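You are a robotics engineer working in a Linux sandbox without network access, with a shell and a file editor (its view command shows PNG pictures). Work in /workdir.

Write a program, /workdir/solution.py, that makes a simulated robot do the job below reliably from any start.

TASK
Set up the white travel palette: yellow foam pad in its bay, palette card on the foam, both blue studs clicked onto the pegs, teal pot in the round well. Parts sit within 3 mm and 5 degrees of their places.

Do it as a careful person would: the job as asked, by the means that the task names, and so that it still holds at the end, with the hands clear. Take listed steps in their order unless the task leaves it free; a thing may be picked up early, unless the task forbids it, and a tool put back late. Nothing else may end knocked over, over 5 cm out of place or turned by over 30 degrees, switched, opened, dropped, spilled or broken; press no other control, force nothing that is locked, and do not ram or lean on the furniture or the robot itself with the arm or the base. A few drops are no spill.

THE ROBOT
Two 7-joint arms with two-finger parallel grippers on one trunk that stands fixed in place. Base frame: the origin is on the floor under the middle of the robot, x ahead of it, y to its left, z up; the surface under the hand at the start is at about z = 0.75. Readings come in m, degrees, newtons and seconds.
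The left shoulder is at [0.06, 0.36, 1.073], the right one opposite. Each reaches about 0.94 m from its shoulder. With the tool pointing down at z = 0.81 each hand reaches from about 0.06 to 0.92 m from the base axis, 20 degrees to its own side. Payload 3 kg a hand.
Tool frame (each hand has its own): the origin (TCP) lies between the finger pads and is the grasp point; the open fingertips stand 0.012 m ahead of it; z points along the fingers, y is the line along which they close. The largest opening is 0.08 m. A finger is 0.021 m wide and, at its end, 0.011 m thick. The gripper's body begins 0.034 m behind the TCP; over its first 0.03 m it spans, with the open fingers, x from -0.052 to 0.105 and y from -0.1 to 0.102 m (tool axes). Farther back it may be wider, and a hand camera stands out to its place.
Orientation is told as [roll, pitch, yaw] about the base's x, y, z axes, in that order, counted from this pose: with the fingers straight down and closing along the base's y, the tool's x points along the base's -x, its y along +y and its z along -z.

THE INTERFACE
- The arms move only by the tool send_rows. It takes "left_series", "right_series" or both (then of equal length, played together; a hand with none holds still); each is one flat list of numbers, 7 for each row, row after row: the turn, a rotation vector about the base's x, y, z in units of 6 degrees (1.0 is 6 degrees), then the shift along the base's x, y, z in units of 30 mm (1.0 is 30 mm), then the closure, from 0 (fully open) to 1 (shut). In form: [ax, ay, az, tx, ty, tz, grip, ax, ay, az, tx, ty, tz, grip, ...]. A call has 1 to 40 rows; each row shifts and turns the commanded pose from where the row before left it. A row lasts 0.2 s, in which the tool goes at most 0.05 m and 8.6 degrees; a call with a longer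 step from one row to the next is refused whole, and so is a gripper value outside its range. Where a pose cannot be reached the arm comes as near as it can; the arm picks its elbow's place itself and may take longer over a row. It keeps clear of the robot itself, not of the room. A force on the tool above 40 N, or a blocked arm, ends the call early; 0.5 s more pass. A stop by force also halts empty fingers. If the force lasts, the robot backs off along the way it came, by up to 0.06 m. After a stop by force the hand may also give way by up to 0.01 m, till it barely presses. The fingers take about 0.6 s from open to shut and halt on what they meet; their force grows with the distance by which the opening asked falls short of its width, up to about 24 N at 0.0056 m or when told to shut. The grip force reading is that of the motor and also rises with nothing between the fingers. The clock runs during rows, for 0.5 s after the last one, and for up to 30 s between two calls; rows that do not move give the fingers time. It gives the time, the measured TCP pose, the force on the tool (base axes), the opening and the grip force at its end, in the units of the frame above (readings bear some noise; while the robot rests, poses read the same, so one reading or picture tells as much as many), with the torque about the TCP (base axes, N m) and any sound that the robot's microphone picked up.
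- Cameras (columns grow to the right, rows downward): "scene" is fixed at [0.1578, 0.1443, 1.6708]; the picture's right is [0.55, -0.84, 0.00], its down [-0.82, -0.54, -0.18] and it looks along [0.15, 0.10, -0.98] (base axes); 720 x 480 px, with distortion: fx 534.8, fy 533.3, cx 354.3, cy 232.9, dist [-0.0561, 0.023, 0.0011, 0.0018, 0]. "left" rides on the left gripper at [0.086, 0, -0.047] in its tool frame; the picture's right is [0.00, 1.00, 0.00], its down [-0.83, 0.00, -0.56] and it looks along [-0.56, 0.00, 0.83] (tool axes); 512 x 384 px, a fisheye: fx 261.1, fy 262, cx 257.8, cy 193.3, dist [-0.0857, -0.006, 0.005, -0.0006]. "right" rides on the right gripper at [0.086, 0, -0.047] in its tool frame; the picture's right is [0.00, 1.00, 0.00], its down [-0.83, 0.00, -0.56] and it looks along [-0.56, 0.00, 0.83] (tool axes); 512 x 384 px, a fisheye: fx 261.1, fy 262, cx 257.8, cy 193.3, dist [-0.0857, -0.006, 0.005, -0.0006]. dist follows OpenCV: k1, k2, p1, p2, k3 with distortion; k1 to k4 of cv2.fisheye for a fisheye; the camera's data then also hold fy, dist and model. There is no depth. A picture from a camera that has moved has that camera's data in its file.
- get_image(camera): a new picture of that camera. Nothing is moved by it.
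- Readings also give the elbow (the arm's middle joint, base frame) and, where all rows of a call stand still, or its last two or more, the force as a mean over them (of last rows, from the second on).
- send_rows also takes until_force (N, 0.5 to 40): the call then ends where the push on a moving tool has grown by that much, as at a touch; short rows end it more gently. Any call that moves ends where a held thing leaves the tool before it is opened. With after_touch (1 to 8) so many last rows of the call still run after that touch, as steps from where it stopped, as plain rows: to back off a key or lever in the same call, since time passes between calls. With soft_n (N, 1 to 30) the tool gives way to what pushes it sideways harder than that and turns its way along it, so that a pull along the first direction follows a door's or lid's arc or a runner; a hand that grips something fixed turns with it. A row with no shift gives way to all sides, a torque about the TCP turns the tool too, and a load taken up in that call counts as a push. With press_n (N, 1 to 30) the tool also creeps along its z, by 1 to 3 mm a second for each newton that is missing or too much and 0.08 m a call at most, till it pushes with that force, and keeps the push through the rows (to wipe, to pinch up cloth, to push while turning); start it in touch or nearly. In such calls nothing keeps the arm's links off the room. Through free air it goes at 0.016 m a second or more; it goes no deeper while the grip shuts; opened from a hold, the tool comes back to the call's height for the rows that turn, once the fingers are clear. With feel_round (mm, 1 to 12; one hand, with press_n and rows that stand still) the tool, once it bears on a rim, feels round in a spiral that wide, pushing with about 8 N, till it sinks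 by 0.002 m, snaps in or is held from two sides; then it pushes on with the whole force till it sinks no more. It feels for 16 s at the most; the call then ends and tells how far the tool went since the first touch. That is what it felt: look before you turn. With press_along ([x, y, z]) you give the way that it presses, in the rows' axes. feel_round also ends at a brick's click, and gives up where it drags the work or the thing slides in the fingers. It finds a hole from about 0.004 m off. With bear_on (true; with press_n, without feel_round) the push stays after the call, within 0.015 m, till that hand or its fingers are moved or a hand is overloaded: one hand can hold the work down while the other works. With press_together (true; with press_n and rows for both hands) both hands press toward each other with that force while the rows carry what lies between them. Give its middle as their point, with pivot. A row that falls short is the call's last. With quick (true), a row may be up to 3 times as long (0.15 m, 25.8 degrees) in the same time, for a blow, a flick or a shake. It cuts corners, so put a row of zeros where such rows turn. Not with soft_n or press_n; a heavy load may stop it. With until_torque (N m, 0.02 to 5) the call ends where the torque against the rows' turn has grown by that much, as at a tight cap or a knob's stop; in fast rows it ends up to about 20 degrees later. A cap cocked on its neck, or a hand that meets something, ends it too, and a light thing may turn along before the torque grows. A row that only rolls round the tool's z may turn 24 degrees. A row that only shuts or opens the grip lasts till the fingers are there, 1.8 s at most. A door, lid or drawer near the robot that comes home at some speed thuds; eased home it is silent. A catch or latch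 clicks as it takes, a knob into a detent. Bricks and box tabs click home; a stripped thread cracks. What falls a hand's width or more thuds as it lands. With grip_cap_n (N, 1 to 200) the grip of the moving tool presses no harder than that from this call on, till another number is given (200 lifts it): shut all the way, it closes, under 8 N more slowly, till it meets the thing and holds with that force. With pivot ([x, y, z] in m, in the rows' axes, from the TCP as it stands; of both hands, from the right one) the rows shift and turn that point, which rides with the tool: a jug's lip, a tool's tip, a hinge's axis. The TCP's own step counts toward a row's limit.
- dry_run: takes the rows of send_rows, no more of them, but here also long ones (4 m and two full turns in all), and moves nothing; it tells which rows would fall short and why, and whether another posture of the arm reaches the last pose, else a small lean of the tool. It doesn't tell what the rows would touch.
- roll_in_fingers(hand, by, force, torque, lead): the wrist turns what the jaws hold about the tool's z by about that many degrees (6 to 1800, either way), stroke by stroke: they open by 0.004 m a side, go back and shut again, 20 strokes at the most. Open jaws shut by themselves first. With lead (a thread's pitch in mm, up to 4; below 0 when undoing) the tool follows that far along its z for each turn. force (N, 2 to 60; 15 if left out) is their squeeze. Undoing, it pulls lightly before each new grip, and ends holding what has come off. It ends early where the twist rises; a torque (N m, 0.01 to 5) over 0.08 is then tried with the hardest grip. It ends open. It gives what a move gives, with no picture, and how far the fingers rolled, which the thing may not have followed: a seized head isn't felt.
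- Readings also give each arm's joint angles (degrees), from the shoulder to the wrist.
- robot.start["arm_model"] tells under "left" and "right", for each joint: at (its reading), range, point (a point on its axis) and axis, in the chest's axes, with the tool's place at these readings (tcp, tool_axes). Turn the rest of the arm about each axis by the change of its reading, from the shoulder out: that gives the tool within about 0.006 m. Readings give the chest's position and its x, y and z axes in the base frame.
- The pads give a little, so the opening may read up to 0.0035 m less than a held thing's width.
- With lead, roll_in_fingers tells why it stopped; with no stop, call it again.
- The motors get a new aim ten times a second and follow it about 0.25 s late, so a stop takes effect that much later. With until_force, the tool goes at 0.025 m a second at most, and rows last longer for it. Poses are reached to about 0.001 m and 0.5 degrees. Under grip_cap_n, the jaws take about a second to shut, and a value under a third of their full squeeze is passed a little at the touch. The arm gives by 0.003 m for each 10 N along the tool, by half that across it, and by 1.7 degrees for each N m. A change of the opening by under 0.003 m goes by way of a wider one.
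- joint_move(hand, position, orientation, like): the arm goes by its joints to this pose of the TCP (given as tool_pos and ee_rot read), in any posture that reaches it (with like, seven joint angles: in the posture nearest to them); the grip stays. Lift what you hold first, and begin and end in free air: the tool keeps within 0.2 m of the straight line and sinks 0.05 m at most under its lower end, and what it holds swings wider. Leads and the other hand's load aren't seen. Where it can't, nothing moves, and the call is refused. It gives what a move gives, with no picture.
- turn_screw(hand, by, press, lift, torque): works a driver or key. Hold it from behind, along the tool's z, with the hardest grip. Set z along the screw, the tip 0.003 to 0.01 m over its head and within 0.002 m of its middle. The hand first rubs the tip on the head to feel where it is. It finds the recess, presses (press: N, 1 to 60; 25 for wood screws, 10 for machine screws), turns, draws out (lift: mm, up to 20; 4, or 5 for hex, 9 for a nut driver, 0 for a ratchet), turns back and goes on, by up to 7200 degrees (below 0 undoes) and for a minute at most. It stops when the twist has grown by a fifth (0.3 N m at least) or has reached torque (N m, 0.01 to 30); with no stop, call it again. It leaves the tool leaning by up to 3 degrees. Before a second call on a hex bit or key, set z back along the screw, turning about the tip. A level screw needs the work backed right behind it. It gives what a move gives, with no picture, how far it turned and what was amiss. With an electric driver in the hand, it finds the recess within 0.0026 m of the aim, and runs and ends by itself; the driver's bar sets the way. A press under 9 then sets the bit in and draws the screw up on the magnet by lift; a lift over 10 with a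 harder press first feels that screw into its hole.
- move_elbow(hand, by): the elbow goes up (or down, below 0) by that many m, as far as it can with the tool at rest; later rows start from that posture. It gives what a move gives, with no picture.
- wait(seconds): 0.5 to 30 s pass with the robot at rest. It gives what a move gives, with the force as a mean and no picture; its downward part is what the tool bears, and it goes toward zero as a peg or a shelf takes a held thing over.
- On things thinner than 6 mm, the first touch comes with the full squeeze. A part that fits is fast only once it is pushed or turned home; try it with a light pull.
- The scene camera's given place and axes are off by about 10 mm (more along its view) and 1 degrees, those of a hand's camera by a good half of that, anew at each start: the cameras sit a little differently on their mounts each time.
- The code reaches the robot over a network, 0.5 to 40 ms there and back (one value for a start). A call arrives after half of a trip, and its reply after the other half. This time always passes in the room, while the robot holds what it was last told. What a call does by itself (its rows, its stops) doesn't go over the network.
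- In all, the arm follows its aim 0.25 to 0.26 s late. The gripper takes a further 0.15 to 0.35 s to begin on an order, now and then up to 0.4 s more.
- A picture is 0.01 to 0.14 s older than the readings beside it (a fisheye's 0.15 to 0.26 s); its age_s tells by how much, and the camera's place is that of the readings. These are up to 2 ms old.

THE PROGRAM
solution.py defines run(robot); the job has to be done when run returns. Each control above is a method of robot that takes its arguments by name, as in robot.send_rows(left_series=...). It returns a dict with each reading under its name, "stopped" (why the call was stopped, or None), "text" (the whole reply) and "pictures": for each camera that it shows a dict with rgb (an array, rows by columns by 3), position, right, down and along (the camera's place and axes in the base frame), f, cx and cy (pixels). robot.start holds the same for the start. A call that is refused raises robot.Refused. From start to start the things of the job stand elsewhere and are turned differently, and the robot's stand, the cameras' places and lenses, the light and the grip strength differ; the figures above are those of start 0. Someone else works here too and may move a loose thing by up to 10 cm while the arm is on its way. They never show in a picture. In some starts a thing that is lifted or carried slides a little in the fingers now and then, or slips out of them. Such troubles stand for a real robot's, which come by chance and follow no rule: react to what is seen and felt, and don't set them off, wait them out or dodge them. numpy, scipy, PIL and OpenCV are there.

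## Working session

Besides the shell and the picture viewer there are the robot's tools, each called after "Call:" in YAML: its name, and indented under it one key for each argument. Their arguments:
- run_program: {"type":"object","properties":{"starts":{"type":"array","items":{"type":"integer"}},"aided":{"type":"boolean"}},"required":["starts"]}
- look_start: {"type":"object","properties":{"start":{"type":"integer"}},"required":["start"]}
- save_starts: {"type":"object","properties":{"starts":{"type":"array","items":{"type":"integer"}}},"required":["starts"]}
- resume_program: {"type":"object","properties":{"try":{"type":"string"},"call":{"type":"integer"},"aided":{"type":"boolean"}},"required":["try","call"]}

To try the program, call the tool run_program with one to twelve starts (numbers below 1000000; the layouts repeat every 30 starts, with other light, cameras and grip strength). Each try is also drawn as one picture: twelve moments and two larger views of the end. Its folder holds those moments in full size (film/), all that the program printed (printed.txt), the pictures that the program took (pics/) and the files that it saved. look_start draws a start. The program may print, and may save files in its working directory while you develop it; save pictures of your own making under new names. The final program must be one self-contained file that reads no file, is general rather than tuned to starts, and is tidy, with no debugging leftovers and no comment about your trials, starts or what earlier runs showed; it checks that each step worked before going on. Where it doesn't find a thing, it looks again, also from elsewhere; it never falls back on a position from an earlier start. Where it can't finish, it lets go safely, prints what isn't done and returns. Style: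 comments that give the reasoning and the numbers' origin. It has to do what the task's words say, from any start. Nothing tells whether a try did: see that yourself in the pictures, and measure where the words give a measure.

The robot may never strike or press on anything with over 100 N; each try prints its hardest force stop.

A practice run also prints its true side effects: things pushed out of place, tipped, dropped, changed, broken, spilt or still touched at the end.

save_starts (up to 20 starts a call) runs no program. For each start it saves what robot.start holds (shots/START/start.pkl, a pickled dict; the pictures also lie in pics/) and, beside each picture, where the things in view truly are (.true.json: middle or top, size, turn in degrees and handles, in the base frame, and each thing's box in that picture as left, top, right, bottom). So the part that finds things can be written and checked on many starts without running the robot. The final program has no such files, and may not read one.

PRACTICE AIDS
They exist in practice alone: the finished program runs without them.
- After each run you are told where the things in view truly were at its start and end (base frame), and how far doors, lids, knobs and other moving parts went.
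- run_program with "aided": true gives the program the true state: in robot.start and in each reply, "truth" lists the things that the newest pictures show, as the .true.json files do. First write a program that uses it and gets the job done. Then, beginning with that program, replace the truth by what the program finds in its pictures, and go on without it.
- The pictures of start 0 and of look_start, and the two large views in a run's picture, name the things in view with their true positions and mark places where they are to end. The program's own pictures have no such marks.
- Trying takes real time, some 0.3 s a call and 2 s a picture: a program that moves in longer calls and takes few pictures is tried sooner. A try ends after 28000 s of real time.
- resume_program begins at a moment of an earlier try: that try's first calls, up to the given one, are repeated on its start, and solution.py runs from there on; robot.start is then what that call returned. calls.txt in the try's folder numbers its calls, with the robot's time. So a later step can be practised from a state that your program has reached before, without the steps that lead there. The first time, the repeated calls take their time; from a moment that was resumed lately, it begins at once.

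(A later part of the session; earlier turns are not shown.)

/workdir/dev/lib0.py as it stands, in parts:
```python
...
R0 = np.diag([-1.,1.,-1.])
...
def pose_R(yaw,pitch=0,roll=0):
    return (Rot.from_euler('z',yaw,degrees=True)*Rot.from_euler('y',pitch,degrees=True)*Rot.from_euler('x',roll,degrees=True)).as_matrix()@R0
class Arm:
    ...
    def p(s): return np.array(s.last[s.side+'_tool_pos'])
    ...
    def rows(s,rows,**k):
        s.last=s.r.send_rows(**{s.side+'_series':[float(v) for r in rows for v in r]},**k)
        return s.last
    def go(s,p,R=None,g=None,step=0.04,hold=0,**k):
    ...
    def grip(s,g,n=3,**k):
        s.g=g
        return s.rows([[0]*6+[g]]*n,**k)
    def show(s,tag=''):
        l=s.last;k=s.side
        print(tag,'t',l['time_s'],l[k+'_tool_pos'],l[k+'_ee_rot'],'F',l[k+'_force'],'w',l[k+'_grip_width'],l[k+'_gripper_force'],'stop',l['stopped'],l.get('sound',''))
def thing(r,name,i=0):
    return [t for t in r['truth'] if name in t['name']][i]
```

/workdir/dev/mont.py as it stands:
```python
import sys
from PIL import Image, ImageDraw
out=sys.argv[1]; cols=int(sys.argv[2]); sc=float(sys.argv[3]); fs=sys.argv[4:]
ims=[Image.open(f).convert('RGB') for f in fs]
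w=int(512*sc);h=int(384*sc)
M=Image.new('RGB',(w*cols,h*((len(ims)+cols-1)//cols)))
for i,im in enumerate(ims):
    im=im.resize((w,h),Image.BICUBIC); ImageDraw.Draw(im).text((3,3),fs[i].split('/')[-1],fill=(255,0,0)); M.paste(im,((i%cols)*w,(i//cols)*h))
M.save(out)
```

View /workdir/dev/v.png

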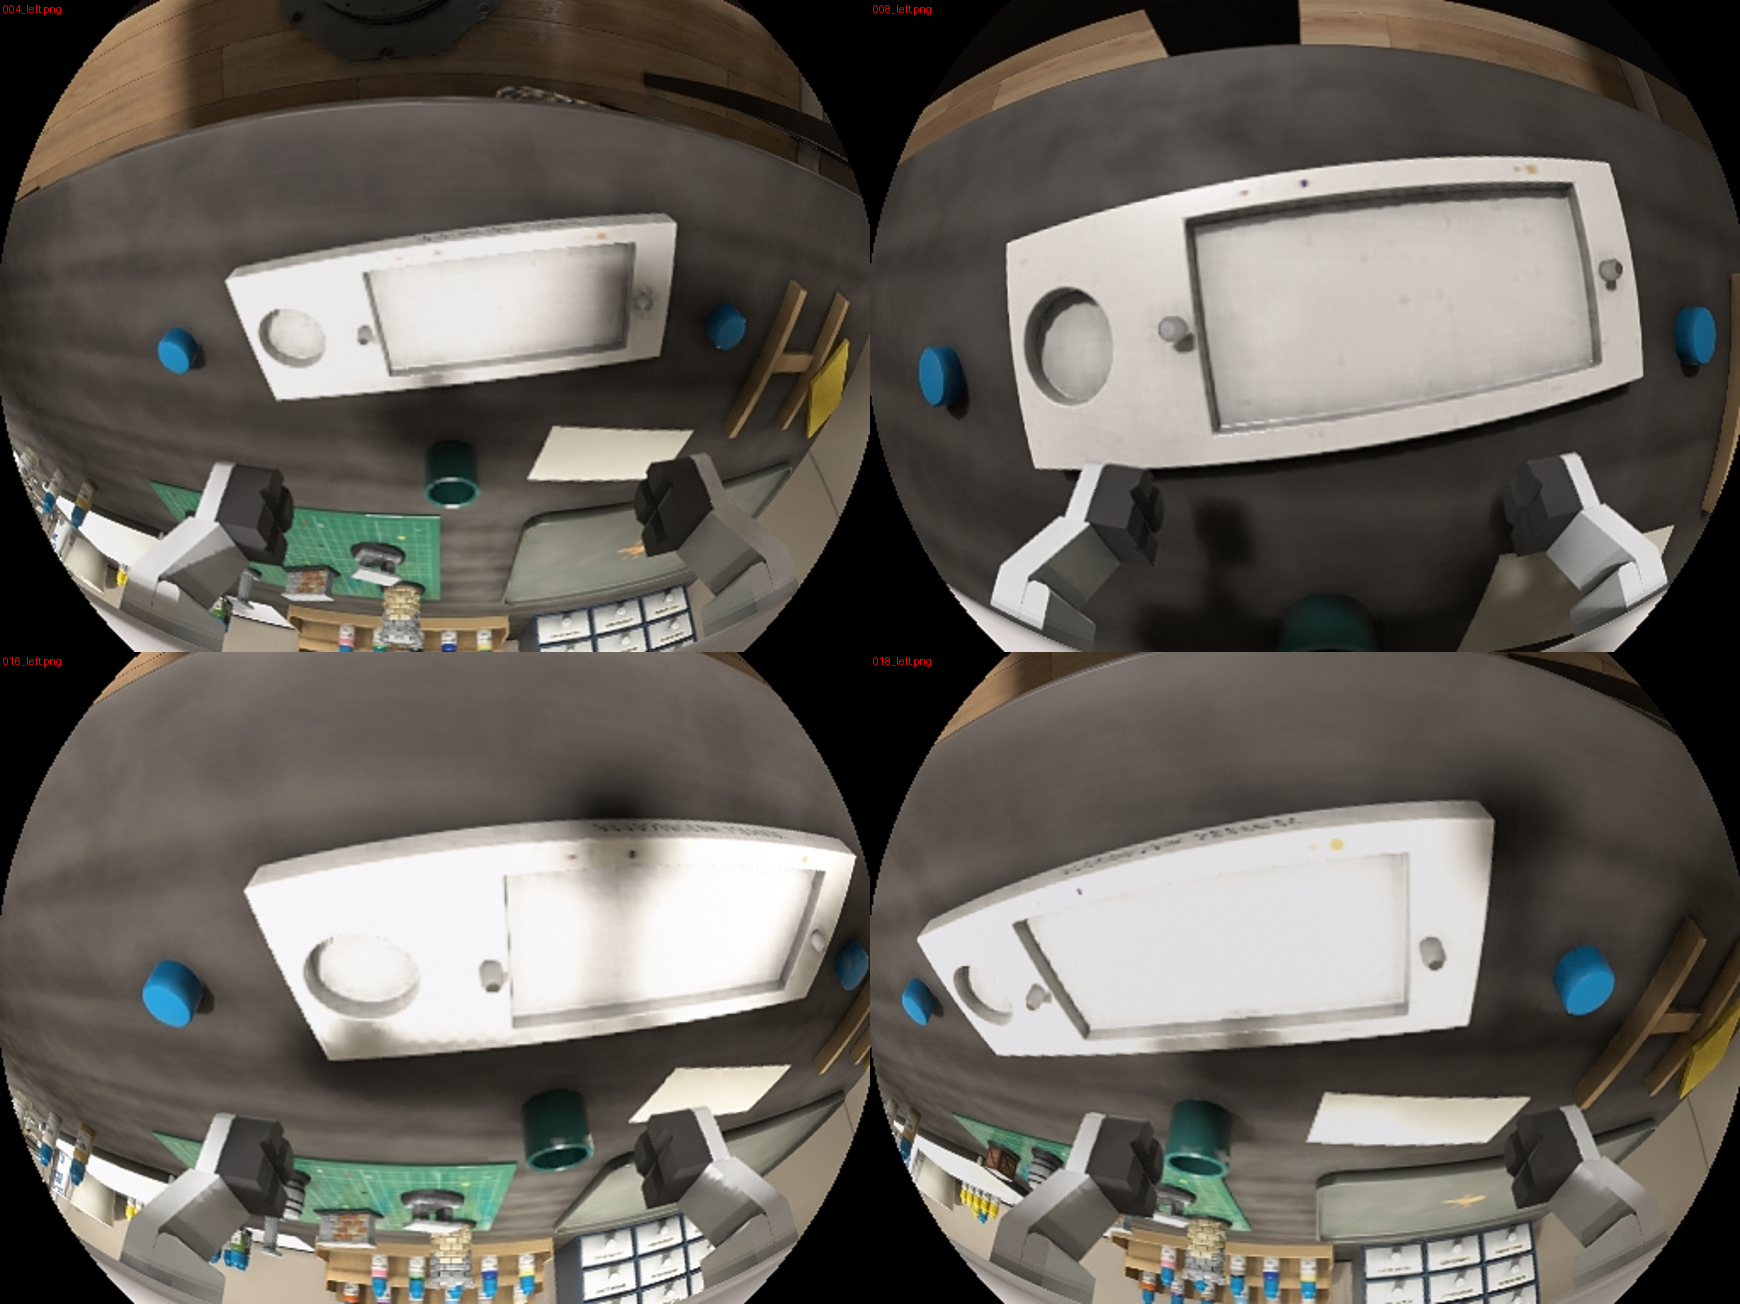

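```bash
cd /workdir; cat > dev/geo0.py <<'E'
import numpy as np, cv2, pickle, json
from scipy.spatial.transform import Rotation as Rot
from scipy.optimize import least_squares
from scipy.ndimage import map_coordinates, gaussian_filter
def camR(p):
    M=np.array([p['right'],p['down'],p['along']],float).T
    u,_,vt=np.linalg.svd(M); return u@vt
def proj(p,X,d=np.zeros(6)):
    R=camR(p); t=np.array(p['position'])+R@d[:3]; R=R@Rot.from_rotvec(d[3:]).as_matrix()
    c=(X-t)@R
    k=p['dist']
    if p['model']=='fisheye':
        r=np.hypot(c[...,0],c[...,1])+1e-12; th=np.arctan2(r,c[...,2]); t2=th*th
        s=th*(1+t2*(k[0]+t2*(k[1]+t2*(k[2]+t2*k[3]))))/r
        x,y=c[...,0]*s,c[...,1]*s
    else:
        a,b=c[...,0]/c[...,2],c[...,1]/c[...,2]; r2=a*a+b*b; f=1+r2*(k[0]+r2*(k[1]+r2*k[4]))
        x=a*f+2*k[2]*a*b+k[3]*(r2+2*a*a); y=b*f+k[2]*(r2+2*b*b)+2*k[3]*a*b
    return np.stack([p['f']*x+p['cx'],p['fy']*y+p['cy']],-1)
def ortho(p,c,yaw,z,w,h,res,d=np.zeros(6)):
    u,v=np.meshgrid(np.arange(-w/2,w/2,res),-np.arange(-h/2,h/2,res))
    cs,sn=np.cos(yaw),np.sin(yaw)
    X=np.stack([c[0]+u*cs-v*sn,c[1]+u*sn+v*cs,0*u+z],-1)
    uv=proj(p,X,d).astype(np.float32)
    return cv2.remap(p['rgb'],uv[...,0],uv[...,1],cv2.INTER_CUBIC)
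E
cat > dev/t1.py <<'E'
import sys; sys.path.insert(0,'dev')
from geo0 import *
S=pickle.load(open('runs/004_start4/shots.pkl','rb'))
P=[s[1]['pictures']['left'] for s in S]
# feature bundle adjustment for hand-eye
sift=cv2.SIFT_create(contrastThreshold=0.01)
out=[]
for i in [0,2,3,4]:
    o=ortho(P[i],[0.363,0.104],np.radians(-82),0.763,0.24,0.1,0.00025)
    for x in range(0,960,40): cv2.line(o,(x,0),(x,10 if x!=480 else 30),(255,0,0))
    for y in range(0,400,40): cv2.line(o,(0,y),(10 if y!=200 else 30,y),(255,0,0))
    out.append(o)
cv2.imwrite('dev/v.png',np.vstack([np.hstack(out[:2]),np.hstack(out[2:])])[...,::-1])
for s in S: 
    l=s[0];p=s[1]['pictures']['left']
    R=Rot.from_euler('xyz',l['left_ee_rot'],degrees=True).as_matrix()@np.diag([-1,1,-1.])
    print(R.T@(p['position']-np.array(l['left_tool_pos'])), (R.T@camR(p))[:,2], p['age_s'])
E
python3 dev/t1.py
```

```text
[ 0.0853     -0.00081692 -0.0476015 ] [-0.562499   -0.00093687  0.82679743] 0.196
[ 0.08590577 -0.0005612  -0.04796086] [-5.62917929e-01  3.44555331e-04  8.26512726e-01] 0.201
[ 0.08568315 -0.00056124 -0.04808349] [-5.61970774e-01 -5.40430075e-05  8.27157087e-01] 0.198
[ 0.08518944  0.00011866 -0.04770541] [-5.62419406e-01 -1.27343493e-04  8.26852100e-01] 0.201
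[ 0.08624742 -0.00067465 -0.04802184] [-0.56297953 -0.0010324   0.82647019] 0.181
[ 0.08571763 -0.00066765 -0.04744273] [-5.62939714e-01  4.50058339e-04  8.26497838e-01] 0.184
[ 0.08552236 -0.00085535 -0.04767666] [-5.61879295e-01 -4.50801183e-04  8.27219109e-01] 0.181
```

View /workdir/dev/v.png

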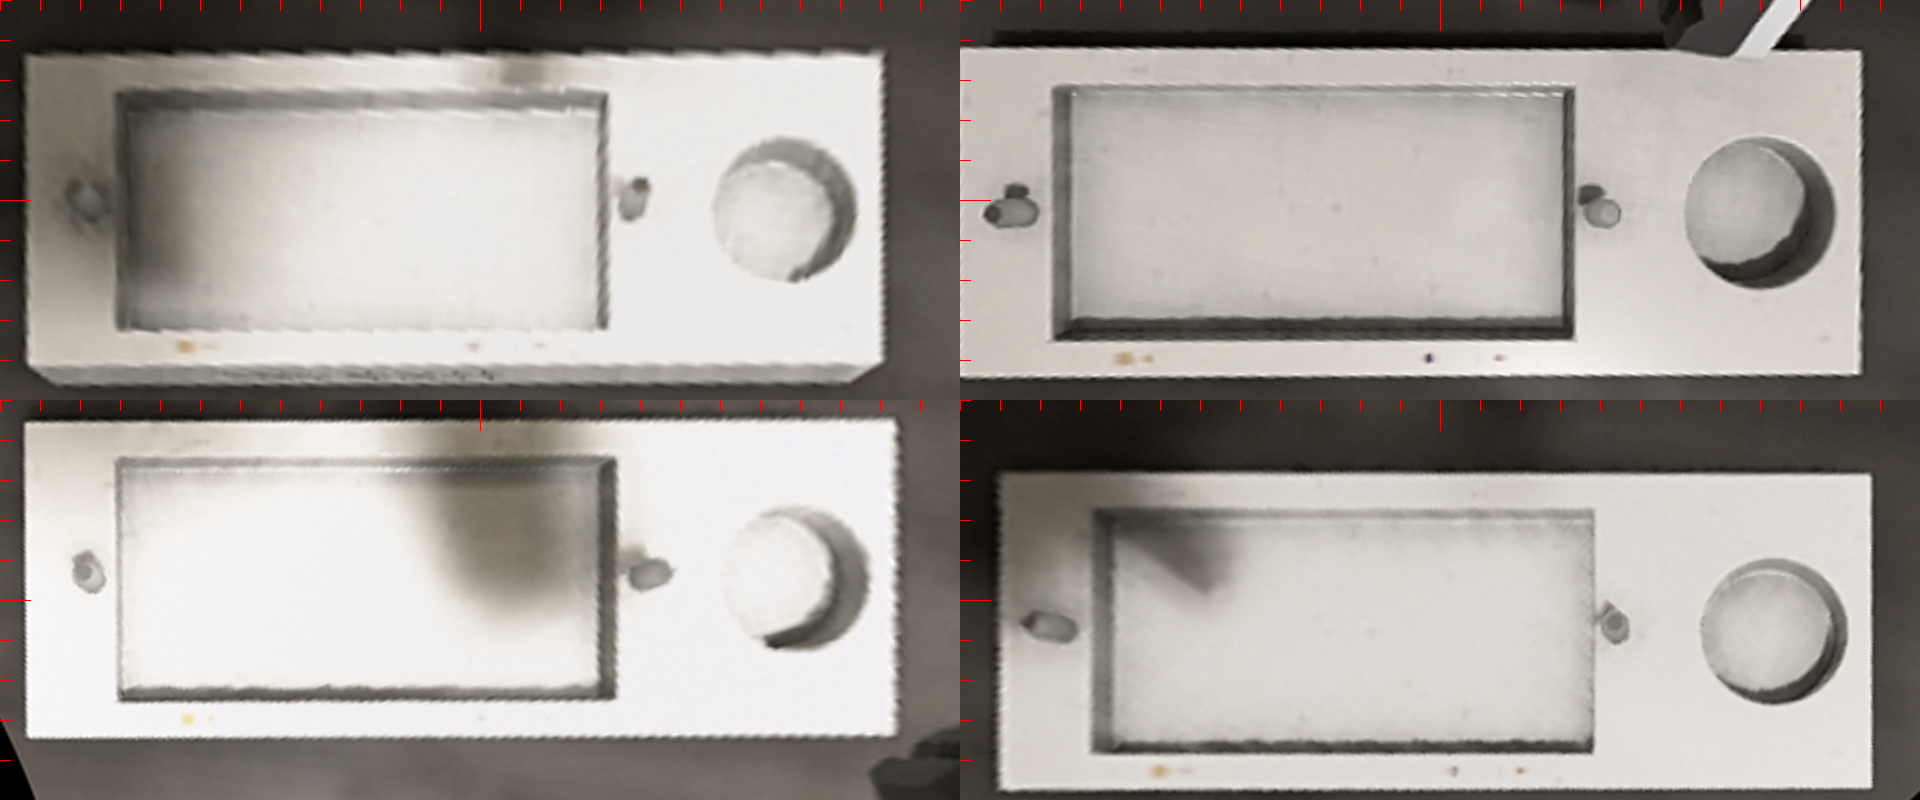

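```bash
cd /workdir; cat > dev/t2.py <<'E'
import sys; sys.path.insert(0,'dev')
from geo0 import *
S=pickle.load(open('runs/004_start4/shots.pkl','rb'))
P=[s[1]['pictures']['left'] for s in S]
G=[gaussian_filter(p['rgb'].astype(float).mean(2),0.6) for p in P]
names='x y yaw h b0 b1 bv db uw rw dw bias'.split()
x=np.r_[0.363,0.104,np.radians(-82),0.014,-0.086,0.031,0.0285,0.007,0.0765,0.0175,0.01,0,np.zeros(6)]
def edges(x):
    _,_,_,h,b0,b1,bv,db,uw,rw,dw,_=x[:12]
    E=[]  # name, pts, outward horizontal normal
    s=np.linspace(0.06,0.94,24)[:,None]
    def rect(n,u0,u1,v,z):
        c=np.array([[u0,-v,z],[u1,-v,z],[u1,v,z],[u0,v,z]])
        for i,nn in enumerate([(0,-1,0),(1,0,0),(0,1,0),(-1,0,0)]):
            E.append((n,c[i]*(1-s)+c[(i+1)%4]*s,np.tile(nn,(len(s),1)).astype(float)))
    rect('top',-.102,.102,.037,h); rect('bot',-.102,.102,.037,0); rect('bay',b0,b1,bv,h); rect('bayb',b0,b1,bv,h-db)
    a=np.linspace(0,2*np.pi,40,endpoint=False); n=np.c_[np.cos(a),np.sin(a),0*a]
    E.append(('well',n*rw+[uw,0,h],n)); E.append(('wellb',n*rw+[uw,0,h-dw],n))
    nm=np.concatenate([[e[0]]*len(e[1]) for e in E]); X=np.vstack([e[1] for e in E]); N=np.vstack([e[2] for e in E])
    R=Rot.from_euler('z',x[2]).as_matrix()
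    return nm,X@R.T+[x[0],x[1],0.75],N@R.T
def measure(x,reach,use):
    nm,X,N=edges(x); out=[]
    for k,p in enumerate(P):
        T=np.cross([0,0,1],N)
        a=proj(p,X,x[12:]); t=proj(p,X+T*1e-4,x[12:])-a; t/=np.linalg.norm(t,axis=1)[:,None]
        n=np.c_[t[:,1],-t[:,0]]; o=proj(p,X+N*1e-4,x[12:])-a; n*=np.sign((n*o).sum(1))[:,None]
        v=p['position']-X; v/=np.linalg.norm(v,axis=1)[:,None]; f=(v*N).sum(1)
        ok=((nm=='top')&(f<0))|((nm=='bot')&(f>0.05))|(np.isin(nm,['bay','well'])&(f<-0.25))|(np.isin(nm,['bayb','wellb'])&(f<-0.35))|(np.isin(nm,['bay','well'])&(f>0.05))
        ok&=np.isin(nm,use)&(a[:,1]<260)&(a[:,0]>15)&(a[:,0]<497)
        pol=np.where(np.isin(nm,['top','bot','bayb','wellb']),-1,1)
        s=np.arange(-reach,reach+.01,.25)
        q=a[:,None]+n[:,None]*s[None,:,None]
        I=sum(map_coordinates(G[k],[(q+t[:,None]*j)[...,1],(q+t[:,None]*j)[...,0]],order=3) for j in (-1,0,1))/3
        g=np.gradient(I,axis=1)*pol[:,None]*4
        j=g.argmax(1); ok&=(j>0)&(j<len(s)-1)&(g.max(1)>5); j=np.clip(j,1,len(s)-2); i=np.arange(len(j))
        dd=(g[i,j-1]-g[i,j+1])/(2*(g[i,j-1]-2*g[i,j]+g[i,j+1])-1e-9)
        m=a+n*(s[j]+dd*.25)[:,None]
        out.append((ok,m,n,pol))
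    return out
for reach,use,free in [(25,['top','bot'],[0,1,2]+list(range(12,18)))]*2+[(6,['top','bot'],[0,1,2,3]+list(range(12,18)))]*2+[(5,['top','bot','bay','well'],[0,1,2,3,4,5,6,8,9]+list(range(12,18)))]*2+[(3,['top','bot','bay','well','bayb','wellb'],list(range(18)))]*4:
    M=measure(x,reach,use)
    def res(z,raw=False):
        y=x.copy(); y[free]=z; nm,X,N=edges(y)
        r=[(((proj(p,X,y[12:])-m)*n).sum(1)-pol*y[11])[ok] for p,(ok,m,n,pol) in zip(P,M)]
        if raw: return r,[nm[m[0]] for m in M]
        return np.r_[np.concatenate(r),y[12:15]/0.02,y[15:]/0.03]
    s=least_squares(res,x[free],loss='soft_l1',f_scale=0.3,x_scale='jac'); x[free]=s.x
r,n=res(s.x,True)
print([ (round(np.median(abs(a)),2),len(a)) for a in r]); r=np.concatenate(r); n=np.concatenate(n)
for k in set(n): print(k,(n==k).sum(),np.median(r[n==k]).round(2),np.median(abs(r[n==k])).round(2))
print(dict(zip(names,(x[:12]*1000).round(2).tolist())),np.degrees(x[2]),x[12:15]*1000,np.degrees(x[15:]))
np.save('dev/cal4.npy',x)
out=[]
for i in [2,5,6,3]:
    row=[]
    for u in (-0.092,0.039):
      for z in (x[3],0.023):
        c=x[:2]+u*np.array([np.cos(x[2]),np.sin(x[2])])
        o=ortho(P[i],c,x[2],0.75+z,0.024,0.024,0.0001,x[12:])
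        for t in range(0,240,20): cv2.line(o,(t,0),(t,8),(255,0,0))
        cv2.drawMarker(o,(120,120),(255,0,0),cv2.MARKER_CROSS,10); cv2.circle(o,(120,120),35,(0,255,0))
        row.append(o[:240,:240])
    out.append(np.hstack(row))
cv2.imwrite('dev/v.png',np.vstack(out)[...,::-1])
E
python3 dev/t2.py
```

```text
[(np.float64(0.46), 239), (np.float64(0.26), 183), (np.float64(0.25), 195), (np.float64(0.19), 134), (np.float64(0.15), 176), (np.float64(0.34), 233), (np.float64(0.31), 235)]
bayb 220 -0.03 0.28
top 492 -0.06 0.21
bot 67 1.66 1.66
wellb 66 0.13 0.38
bay 372 0.01 0.25
well 178 -0.03 0.3
{'x': 363.35, 'y': 103.22, 'yaw': -1437.41, 'h': 14.0, 'b0': -81.31, 'b1': 36.63, 'bv': 28.68, 'db': 6.04, 'uw': 78.76, 'rw': 17.19, 'dw': 8.14, 'bias': 34.53} -82.35727249497916 [-5.4039768   3.91371801 10.40483541] [ 0.14920988 -0.46869699  0.31233343]
```

View /workdir/dev/v.png

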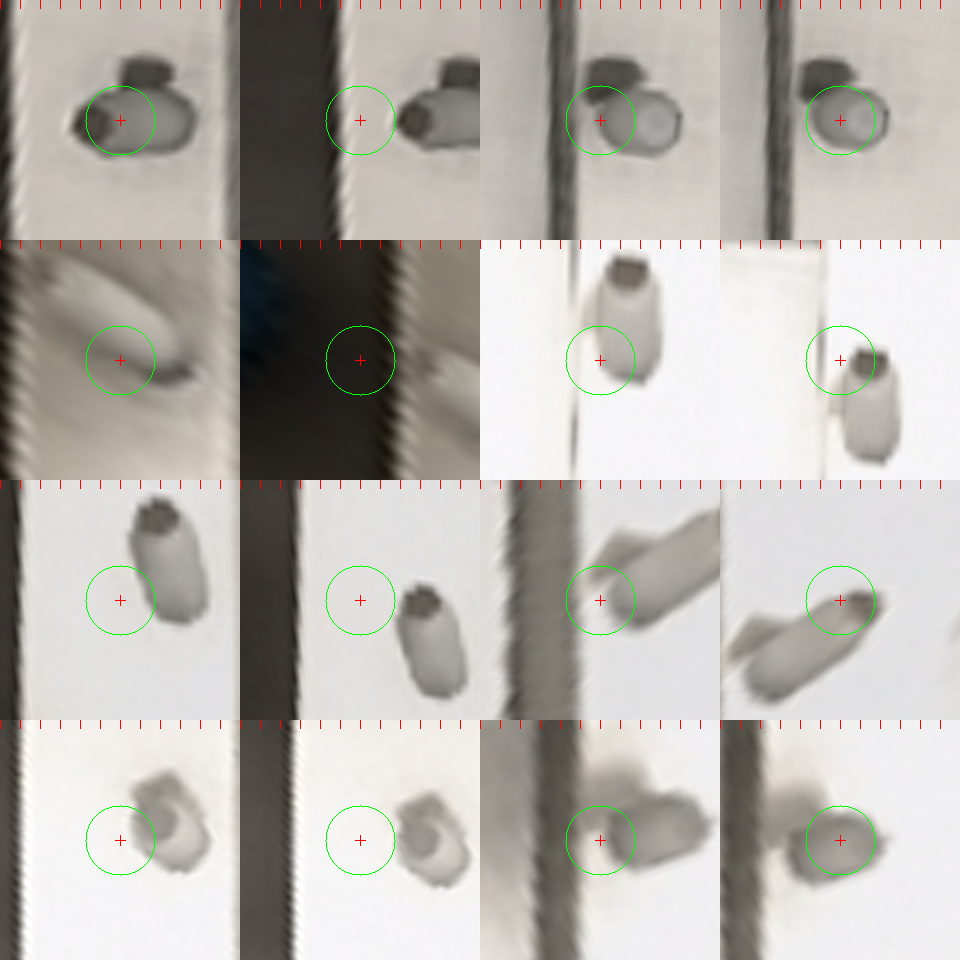

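```bash
cd /workdir; cat > dev/e2.py <<'E'
def run(robot):
    L=Arm(robot,'left'); Rr=Arm(robot,'right')
    Rr.go([0.45,-0.35,1.05])
    c=np.array([0.3633,0.1035,0]); a=np.radians(-82.3); U=np.array([np.cos(a),np.sin(a),0]); V=np.array([-np.sin(a),np.cos(a),0])
    Z=np.array([0,0,1.])
    R=pose_R(7.7)
    tgt=c+Z*0.85
    L.go(tgt,R,g=1); L.show(str(tgt))
    for i in range(3):
        L.last=robot.wait(seconds=0.5); L.show('wait')
    for i in range(2):
        L.grip(1,1); L.show('zero')
    L.rows([[0,0,0,0.001/0.03,0,0,1]]); L.show('+1mm x')
    L.rows([[0,0,0,0.0003/0.03,0,0,1]]); L.show('+.3mm x')
    L.rows([[0,0,0,0,0.0003/0.03,0,1]]); L.show('+.3mm y')
    L.rows([[0,0,0,0,-0.0003/0.03,0,1]]); L.show('-.3mm y')
    L.rows([[0,0,0,0,-0.0003/0.03,0,1]]); L.show('-.3mm y')
    robot.get_image(camera='left')
    def probe(p,z0,tag,R=R):
        L.go(p+Z*0.80,R); L.go(p+Z*z0,R,hold=1); L.show(tag+' pre')
        L.rows([[0,0,0,0,0,-0.001/0.03,L.g]]*14,until_force=3); L.show(tag)
        L.last=robot.wait(seconds=0.5); L.show('   wait')
        L.go(p+Z*0.80,R)
    probe(c+V*0.065,0.768,'table')
    probe(c+U*0.052+V*0.022,0.782,'top')
    probe(c-U*0.022,0.778,'bay')
    probe(c+U*0.0787,0.776,'well')
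    # card
    t=thing(robot.start,'card'); p=np.array(t['centre']); p[2]=0
    R=pose_R(t['yaw'])
    L.go(p+Z*0.83,R,g=0,hold=2); L.go(p+Z*0.768,R,hold=1); robot.get_image(camera='left')
    L.rows([[0,0,0,0,0,-0.001/0.03,0]]*14,until_force=3); L.show('card touch')
    L.grip(1,4,grip_cap_n=8); L.show('closed'); robot.get_image(camera='left')
    L.go(p+Z*0.80,R,step=0.01,hold=1); L.show('lift'); r=robot.get_image(camera='left'); print(thing(r,'card'))
    print('end')
E
cat dev/lib0.py dev/e2.py > solution.py
```

```text
(no output)
```

Call:
run_program:
  starts: [4]
  aided: true

```text
start 4: the program ran to its end; ended at 50 s after 41 calls; force stops 0; side effects: tp paper is still touched; picture: runs/005_start4/film.png
truly, at the start (base frame, m): travel palette middle [0.363, 0.104, 0.761], turned -82.0 degrees; yellow foam pad middle [0.441, 0.434, 0.761], turned 42.0 degrees; palette card middle [0.484, 0.215, 0.75], turned 81.0 degrees; teal water pot middle [0.472, 0.102, 0.765], turned 9.0 degrees; blue press stud middle [0.373, 0.258, 0.757], turned -54.0 degrees; blue press stud middle [0.387, -0.054, 0.757], turned 170.0 degrees; model wall middle [0.675, -0.038, 0.77], turned -66.0 degrees; model barrel middle [0.578, -0.062, 0.77], turned -90.0 degrees; model tower middle [0.705, 0.055, 0.788], turned -90.0 degrees; model pillar middle [0.71, -0.125, 0.779], turned -65.0 degrees; work mat middle [0.645, -0.04, 0.751], turned -90.0 degrees; model altar middle [0.615, 0.04, 0.766], turned -118.0 degrees; model crate middle [0.6, -0.135, 0.767], turned -78.0 degrees; pad rest middle [0.406, 0.348, 0.757], turned -94.0 degrees; bottle cap middle [0.595, -0.315, 0.808], turned -82.0 degrees; round battlement middle [0.19, 0.578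, 0.749], turned 0.0 degrees
truly, at the end (base frame, m): travel palette middle [0.363, 0.104, 0.761], turned -82.0 degrees; yellow foam pad middle [0.441, 0.434, 0.761], turned 42.0 degrees; palette card middle [0.483, 0.214, 0.789], turned 81.0 degrees; teal water pot middle [0.472, 0.102, 0.765], turned 9.0 degrees; blue press stud middle [0.373, 0.258, 0.757], turned -54.0 degrees; blue press stud middle [0.387, -0.054, 0.757], turned 170.0 degrees; pad rest middle [0.406, 0.348, 0.757], turned -94.0 degrees; palette lid middle [0.65, 0.315, 0.756], turned -89.0 degrees; model altar middle [0.615, 0.04, 0.766], turned -118.0 degrees; top desk drawer unit drawer middle [0.448, 0.26, 0.537], slid to 0.0 (shut 0.0, open 0.315); model tower middle [0.705, 0.055, 0.788], turned -90.0 degrees; bottle cap middle [0.595, -0.315, 0.808], turned -82.0 degrees; model barrel middle [0.578, -0.062, 0.77], turned -90.0 degrees; work mat middle [0.645, -0.04, 0.751], turned -90.0 degrees; light flesh paint bottle middle [0.595, -0.315, 0.784], turned -82.0 degrees; model wall middle [0.675, -0.038, 0.77], turned -66.0 degrees
truly, parts that move: top desk drawer unit drawer slides from 0 (shut) to 315 (open) mm: 0 at the start, 0 to 0 on the way, 0 at the end
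y t 13.8 [0.3637, 0.1027, 0.85] [0.1, 0.1, 7.7] F [0.2, 0.1, -0.2] w 0.0 30.8 stop None 
table pre t 16.0 [0.427, 0.1141, 0.7675] [-0.2, -0.1, 7.7] F [-1.1, -0.1, -0.3] w 0.0 30.6 stop None 
table t 18.2 [0.4282, 0.1137, 0.7621] [-0.2, -0.1, 7.7] F [-0.5, -0.4, 0.3] w 0.0 31.1 stop stopped in row 8 (left hand): the force on the tool changed by as much as was asked; the commanded pose now lies on the row's line, as far along as the tool got 
   wait t 19.2 [0.4281, 0.1146, 0.7622] [-0.2, -0.1, 7.7] F [-0.4, 0.6, 0.1] w 0.0 31.2 stop None 
top pre t 21.9 [0.3915, 0.0557, 0.7813] [-0.2, 0.1, 7.8] F [-0.5, 0.6, 0.1] w 0.0 31.2 stop None 
top t 23.6 [0.3907, 0.0547, 0.7767] [-0.2, 0.0, 7.7] F [-0.9, 0.2, -1.0] w 0.0 31.2 stop stopped in row 6 (left hand): the force on the tool changed by as much as was asked; the commanded pose now lies on the row's line, as far along as the tool got 
   wait t 24.7 [0.3907, 0.0547, 0.7767] [-0.2, 0.0, 7.7] F [-0.8, -0.1, -0.1] w 0.0 31.1 stop None 
bay pre t 27.3 [0.3616, 0.1251, 0.7768] [0.0, -0.2, 7.7] F [-0.7, -0.3, -0.4] w 0.0 30.5 stop None 
bay t 30.2 [0.3591, 0.1233, 0.7701] [0.0, -0.1, 7.7] F [-0.6, -0.3, 1.1] w 0.0 30.7 stop stopped in row 12 (left hand): the force on the tool changed by as much as was asked; the commanded pose now lies on the row's line, as far along as the tool got 
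   wait t 31.3 [0.3591, 0.1232, 0.7701] [0.0, -0.2, 7.7] F [-1.4, 0.0, -0.2] w 0.0 30.9 stop None 
well pre t 34.2 [0.3724, 0.0269, 0.7751] [-0.4, -0.1, 7.7] F [0.0, 0.0, 0.1] w 0.0 30.9 stop None 
well t 36.9 [0.3726, 0.0258, 0.768] [-0.4, -0.1, 7.7] F [0.2, 0.5, -0.3] w 0.0 31.7 stop stopped in row 11 (left hand): the force on the tool changed by as much as was asked; the commanded pose now lies on the row's line, as far along as the tool got 
   wait t 38.0 [0.3727, 0.0257, 0.768] [-0.4, -0.2, 7.7] F [-0.4, 0.5, 0.5] w 0.0 30.7 stop None 
card touch t 44.6 [0.4852, 0.2152, 0.7622] [0.0, -0.2, 81.0] F [0.0, -0.1, -0.2] w 0.0798 0.1 stop stopped in row 5 (left hand): the force on the tool changed by as much as was asked; the commanded pose now lies on the row's line, as far along as the tool got 
closed t 48.2 [0.4852, 0.2151, 0.7622] [0.0, -0.2, 81.0] F [0.2, -0.1, 0.3] w 0.0533 8.5 stop None 
lift t 49.8 [0.4827, 0.2141, 0.8002] [0.1, -0.2, 81.0] F [-0.6, 0.5, -0.2] w 0.0533 9.1 stop None 
{'name': 'palette card', 'centre': [0.483, 0.214, 0.789], 'size': [0.114, 0.054, 0.001], 'yaw': 81.0, 'tilt': 0, 'foot_top_z': [0.788, 0.789]}
end
```

```bash
cd /workdir; d=$(ls -d runs/*/ | tail -1); cat $d/printed.txt | cut -c1-260; ls $d/pics | grep png
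```

```text
[0.3633 0.1035 0.85  ] t 5.5 [0.3617, 0.1023, 0.8519] [0.2, 0.0, 7.7] F [-0.5, 0.5, -0.2] w 0.0 31.2 stop None 
wait t 6.5 [0.3616, 0.1025, 0.8519] [0.1, 0.1, 7.7] F [-0.2, -0.4, 0.3] w 0.0 31.0 stop None 
wait t 7.6 [0.3616, 0.1025, 0.8519] [0.1, 0.1, 7.7] F [0.2, 0.0, 0.6] w 0.0 31.2 stop None 
wait t 8.6 [0.3616, 0.1025, 0.8519] [0.1, 0.1, 7.7] F [-0.3, 0.3, 0.1] w 0.0 31.2 stop None 
zero t 9.4 [0.3616, 0.1025, 0.8519] [0.1, 0.1, 7.7] F [0.3, 0.1, -0.7] w 0.0 31.1 stop None 
zero t 10.1 [0.3616, 0.1025, 0.8519] [0.1, 0.1, 7.7] F [0.2, 0.3, -0.5] w 0.0 31.1 stop None 
+1mm x t 10.9 [0.3628, 0.1024, 0.8512] [0.1, 0.1, 7.7] F [-0.8, 0.0, -0.6] w 0.0 30.8 stop None 
+.3mm x t 11.6 [0.3635, 0.1028, 0.8511] [0.1, 0.1, 7.7] F [0.0, 0.4, 0.6] w 0.0 31.1 stop None 
+.3mm y t 12.4 [0.3632, 0.1027, 0.8499] [0.1, 0.1, 7.7] F [0.0, 0.3, 0.6] w 0.0 31.0 stop None 
-.3mm y t 13.1 [0.3632, 0.1027, 0.85] [0.1, 0.1, 7.7] F [-1.1, -0.1, -0.3] w 0.0 31.2 stop None 
-.3mm y t 13.8 [0.3637, 0.1027, 0.85] [0.1, 0.1, 7.7] F [0.2, 0.1, -0.2] w 0.0 30.8 stop None 
table pre t 16.0 [0.427, 0.1141, 0.7675] [-0.2, -0.1, 7.7] F [-1.1, -0.1, -0.3] w 0.0 30.6 stop None 
table t 18.2 [0.4282, 0.1137, 0.7621] [-0.2, -0.1, 7.7] F [-0.5, -0.4, 0.3] w 0.0 31.1 stop stopped in row 8 (left hand): the force on the tool changed by as much as was asked; the commanded pose now lies on the row's line, as far along as the tool got 
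   wait t 19.2 [0.4281, 0.1146, 0.7622] [-0.2, -0.1, 7.7] F [-0.4, 0.6, 0.1] w 0.0 31.2 stop None 
top pre t 21.9 [0.3915, 0.0557, 0.7813] [-0.2, 0.1, 7.8] F [-0.5, 0.6, 0.1] w 0.0 31.2 stop None 
top t 23.6 [0.3907, 0.0547, 0.7767] [-0.2, 0.0, 7.7] F [-0.9, 0.2, -1.0] w 0.0 31.2 stop stopped in row 6 (left hand): the force on the tool changed by as much as was asked; the commanded pose now lies on the row's line, as far along as the tool got 
   wait t 24.7 [0.3907, 0.0547, 0.7767] [-0.2, 0.0, 7.7] F [-0.8, -0.1, -0.1] w 0.0 31.1 stop None 
bay pre t 27.3 [0.3616, 0.1251, 0.7768] [0.0, -0.2, 7.7] F [-0.7, -0.3, -0.4] w 0.0 30.5 stop None 
bay t 30.2 [0.3591, 0.1233, 0.7701] [0.0, -0.1, 7.7] F [-0.6, -0.3, 1.1] w 0.0 30.7 stop stopped in row 12 (left hand): the force on the tool changed by as much as was asked; the commanded pose now lies on the row's line, as far along as the tool got 
   wait t 31.3 [0.3591, 0.1232, 0.7701] [0.0, -0.2, 7.7] F [-1.4, 0.0, -0.2] w 0.0 30.9 stop None 
well pre t 34.2 [0.3724, 0.0269, 0.7751] [-0.4, -0.1, 7.7] F [0.0, 0.0, 0.1] w 0.0 30.9 stop None 
well t 36.9 [0.3726, 0.0258, 0.768] [-0.4, -0.1, 7.7] F [0.2, 0.5, -0.3] w 0.0 31.7 stop stopped in row 11 (left hand): the force on the tool changed by as much as was asked; the commanded pose now lies on the row's line, as far along as the tool got 
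   wait t 38.0 [0.3727, 0.0257, 0.768] [-0.4, -0.2, 7.7] F [-0.4, 0.5, 0.5] w 0.0 30.7 stop None 
card touch t 44.6 [0.4852, 0.2152, 0.7622] [0.0, -0.2, 81.0] F [0.0, -0.1, -0.2] w 0.0798 0.1 stop stopped in row 5 (left hand): the force on the tool changed by as much as was asked; the commanded pose now lies on the row's line, as far along as the tool got 
closed t 48.2 [0.4852, 0.2151, 0.7622] [0.0, -0.2, 81.0] F [0.2, -0.1, 0.3] w 0.0533 8.5 stop None 
lift t 49.8 [0.4827, 0.2141, 0.8002] [0.1, -0.2, 81.0] F [-0.6, 0.5, -0.2] w 0.0533 9.1 stop None 
{'name': 'palette card', 'centre': [0.483, 0.214, 0.789], 'size': [0.114, 0.054, 0.001], 'yaw': 81.0, 'tilt': 0, 'foot_top_z': [0.788, 0.789]}
end
000_left.png
000_right.png
000_scene.png
015_left.png
043_left.png
047_left.png
050_left.png
```

```bash
cd /workdir/runs/005_start4/pics; python3 ../../../dev/mont.py /workdir/dev/v.png 2 1.5 015_left.png 043_left.png 047_left.png 050_left.png
```

```text
(no output)
```

View /workdir/dev/v.png

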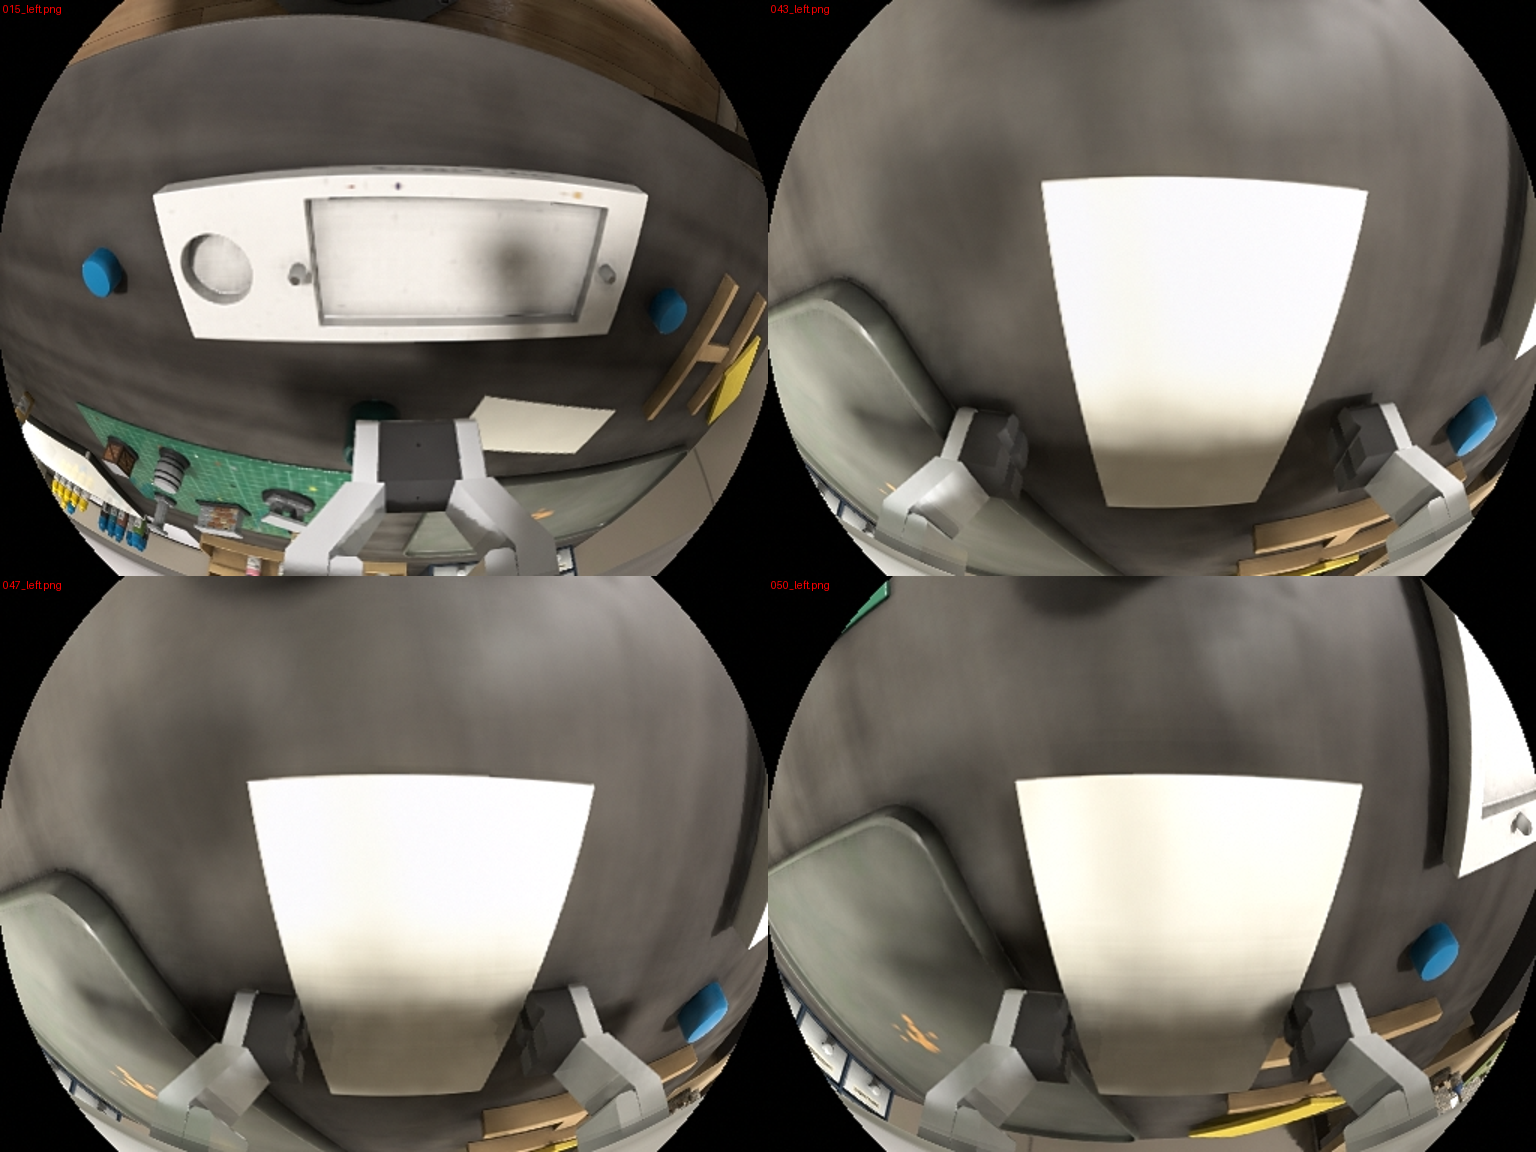

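```bash
cd /workdir; cat > dev/lib1.py <<'E'
class Arm2(Arm):
    def __init__(s,robot,side):
        Arm.__init__(s,robot,side); s.cp=s.p; s.cR=s.R
    def go(s,p,R=None,g=None,step=0.04,hold=0,**k):
        if g is not None: s.g=g
        d=np.array(p)-s.cp
        if R is None: R=s.cR
        rv=Rot.from_matrix(R@s.cR.T).as_rotvec(degrees=True)
        n=int(max(1,np.ceil(np.linalg.norm(d)/step),np.ceil(np.linalg.norm(rv)/8)))
        rows=[list(rv/n/6)+list(d/n/0.03)+[s.g]]*n+[[0]*6+[s.g]]*hold
        r=s.rows(rows,**k)
        if r['stopped']:
            u=d/np.linalg.norm(d); s.cp=s.cp+u*((s.p-s.cp)@u)
        else: s.cp=np.array(p,float)
        s.cR=R
        return r
    def err(s): return ((s.p-s.cp)*1000).round(1)
    def rerr(s): return Rot.from_matrix(s.R@s.cR.T).as_rotvec(degrees=True).round(2)
    def wiggle(s,pts):
        pts=np.vstack([[0,0,0],pts,[0,0,0]])/1000
        return s.rows([[0,0,0]+list(d/0.03)+[s.g] for d in np.diff(pts,axis=0)])
E
cat > dev/e3.py <<'E'
def run(robot):
    L=Arm2(robot,'left'); Rr=Arm2(robot,'right')
    Rr.go([0.45,-0.35,1.05])
    rng=np.random.default_rng(0)
    R=pose_R(-90)
    for c in ([0.40,0.1,0.86],[0.66,0.15,0.86]):
      for i in range(4):
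        p=c+rng.normal(size=3)*[0.03,0.05,0.005]
        L.go(p+[0,0,0.03],R); o=[L.err()]
        L.go(p,R,step=0.01); o.append(L.err())
        if i%2==0:
            for k in range(3):
                L.wiggle([[0,0,0.02],[0,0,-0.02]]*2); o.append(L.err())
        else:
            for k in range(3):
                L.wiggle([[0,0,1],[0,0,-0.7],[0,0,0.4],[0,0,-0.2]]); o.append(L.err())
        print(i,*o,L.rerr())
        o=[]
        for k in range(4):
            L.go(L.cp+(p-L.p)*0.7); o.append(((L.p-p)*1000).round(1))
        print('   servo',*o)
        o=[]
        for k in range(4):
            L.go(L.cp-[0,0,0.002],step=0.001); o.append(((L.p-p)*1000).round(1))
        print('   down ',*o)
    # hand portrait
    L.go([0.45,0.12,1.0],pose_R(0))
    Rc=Rot.from_euler('x',90-34+34,degrees=True).as_matrix()
    Rt=Rot.from_euler('z',90,degrees=True).as_matrix()@Rot.from_euler('y',-56,degrees=True).as_matrix()@R0
    cam=np.array([0.43,-0.16,0.985])
    Rr.go([0.45,-0.25,1.05],pose_R(90)); Rr.go(cam-Rt@np.array([0.086,0,-0.047]),Rt,hold=1); Rr.show()
    a=robot.get_image(camera='right'); la=L.last=robot.wait(seconds=0.5)
    L.go([0.43,0.12,1.0],pose_R(-90),hold=1)
    b=robot.get_image(camera='right'); lb=L.last
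    pickle.dump([(la,a),(lb,b)],open('shots.pkl','wb'))
    print('end')
E
cat dev/lib0.py dev/lib1.py dev/e3.py > solution.py
```

```text
(no output)
```

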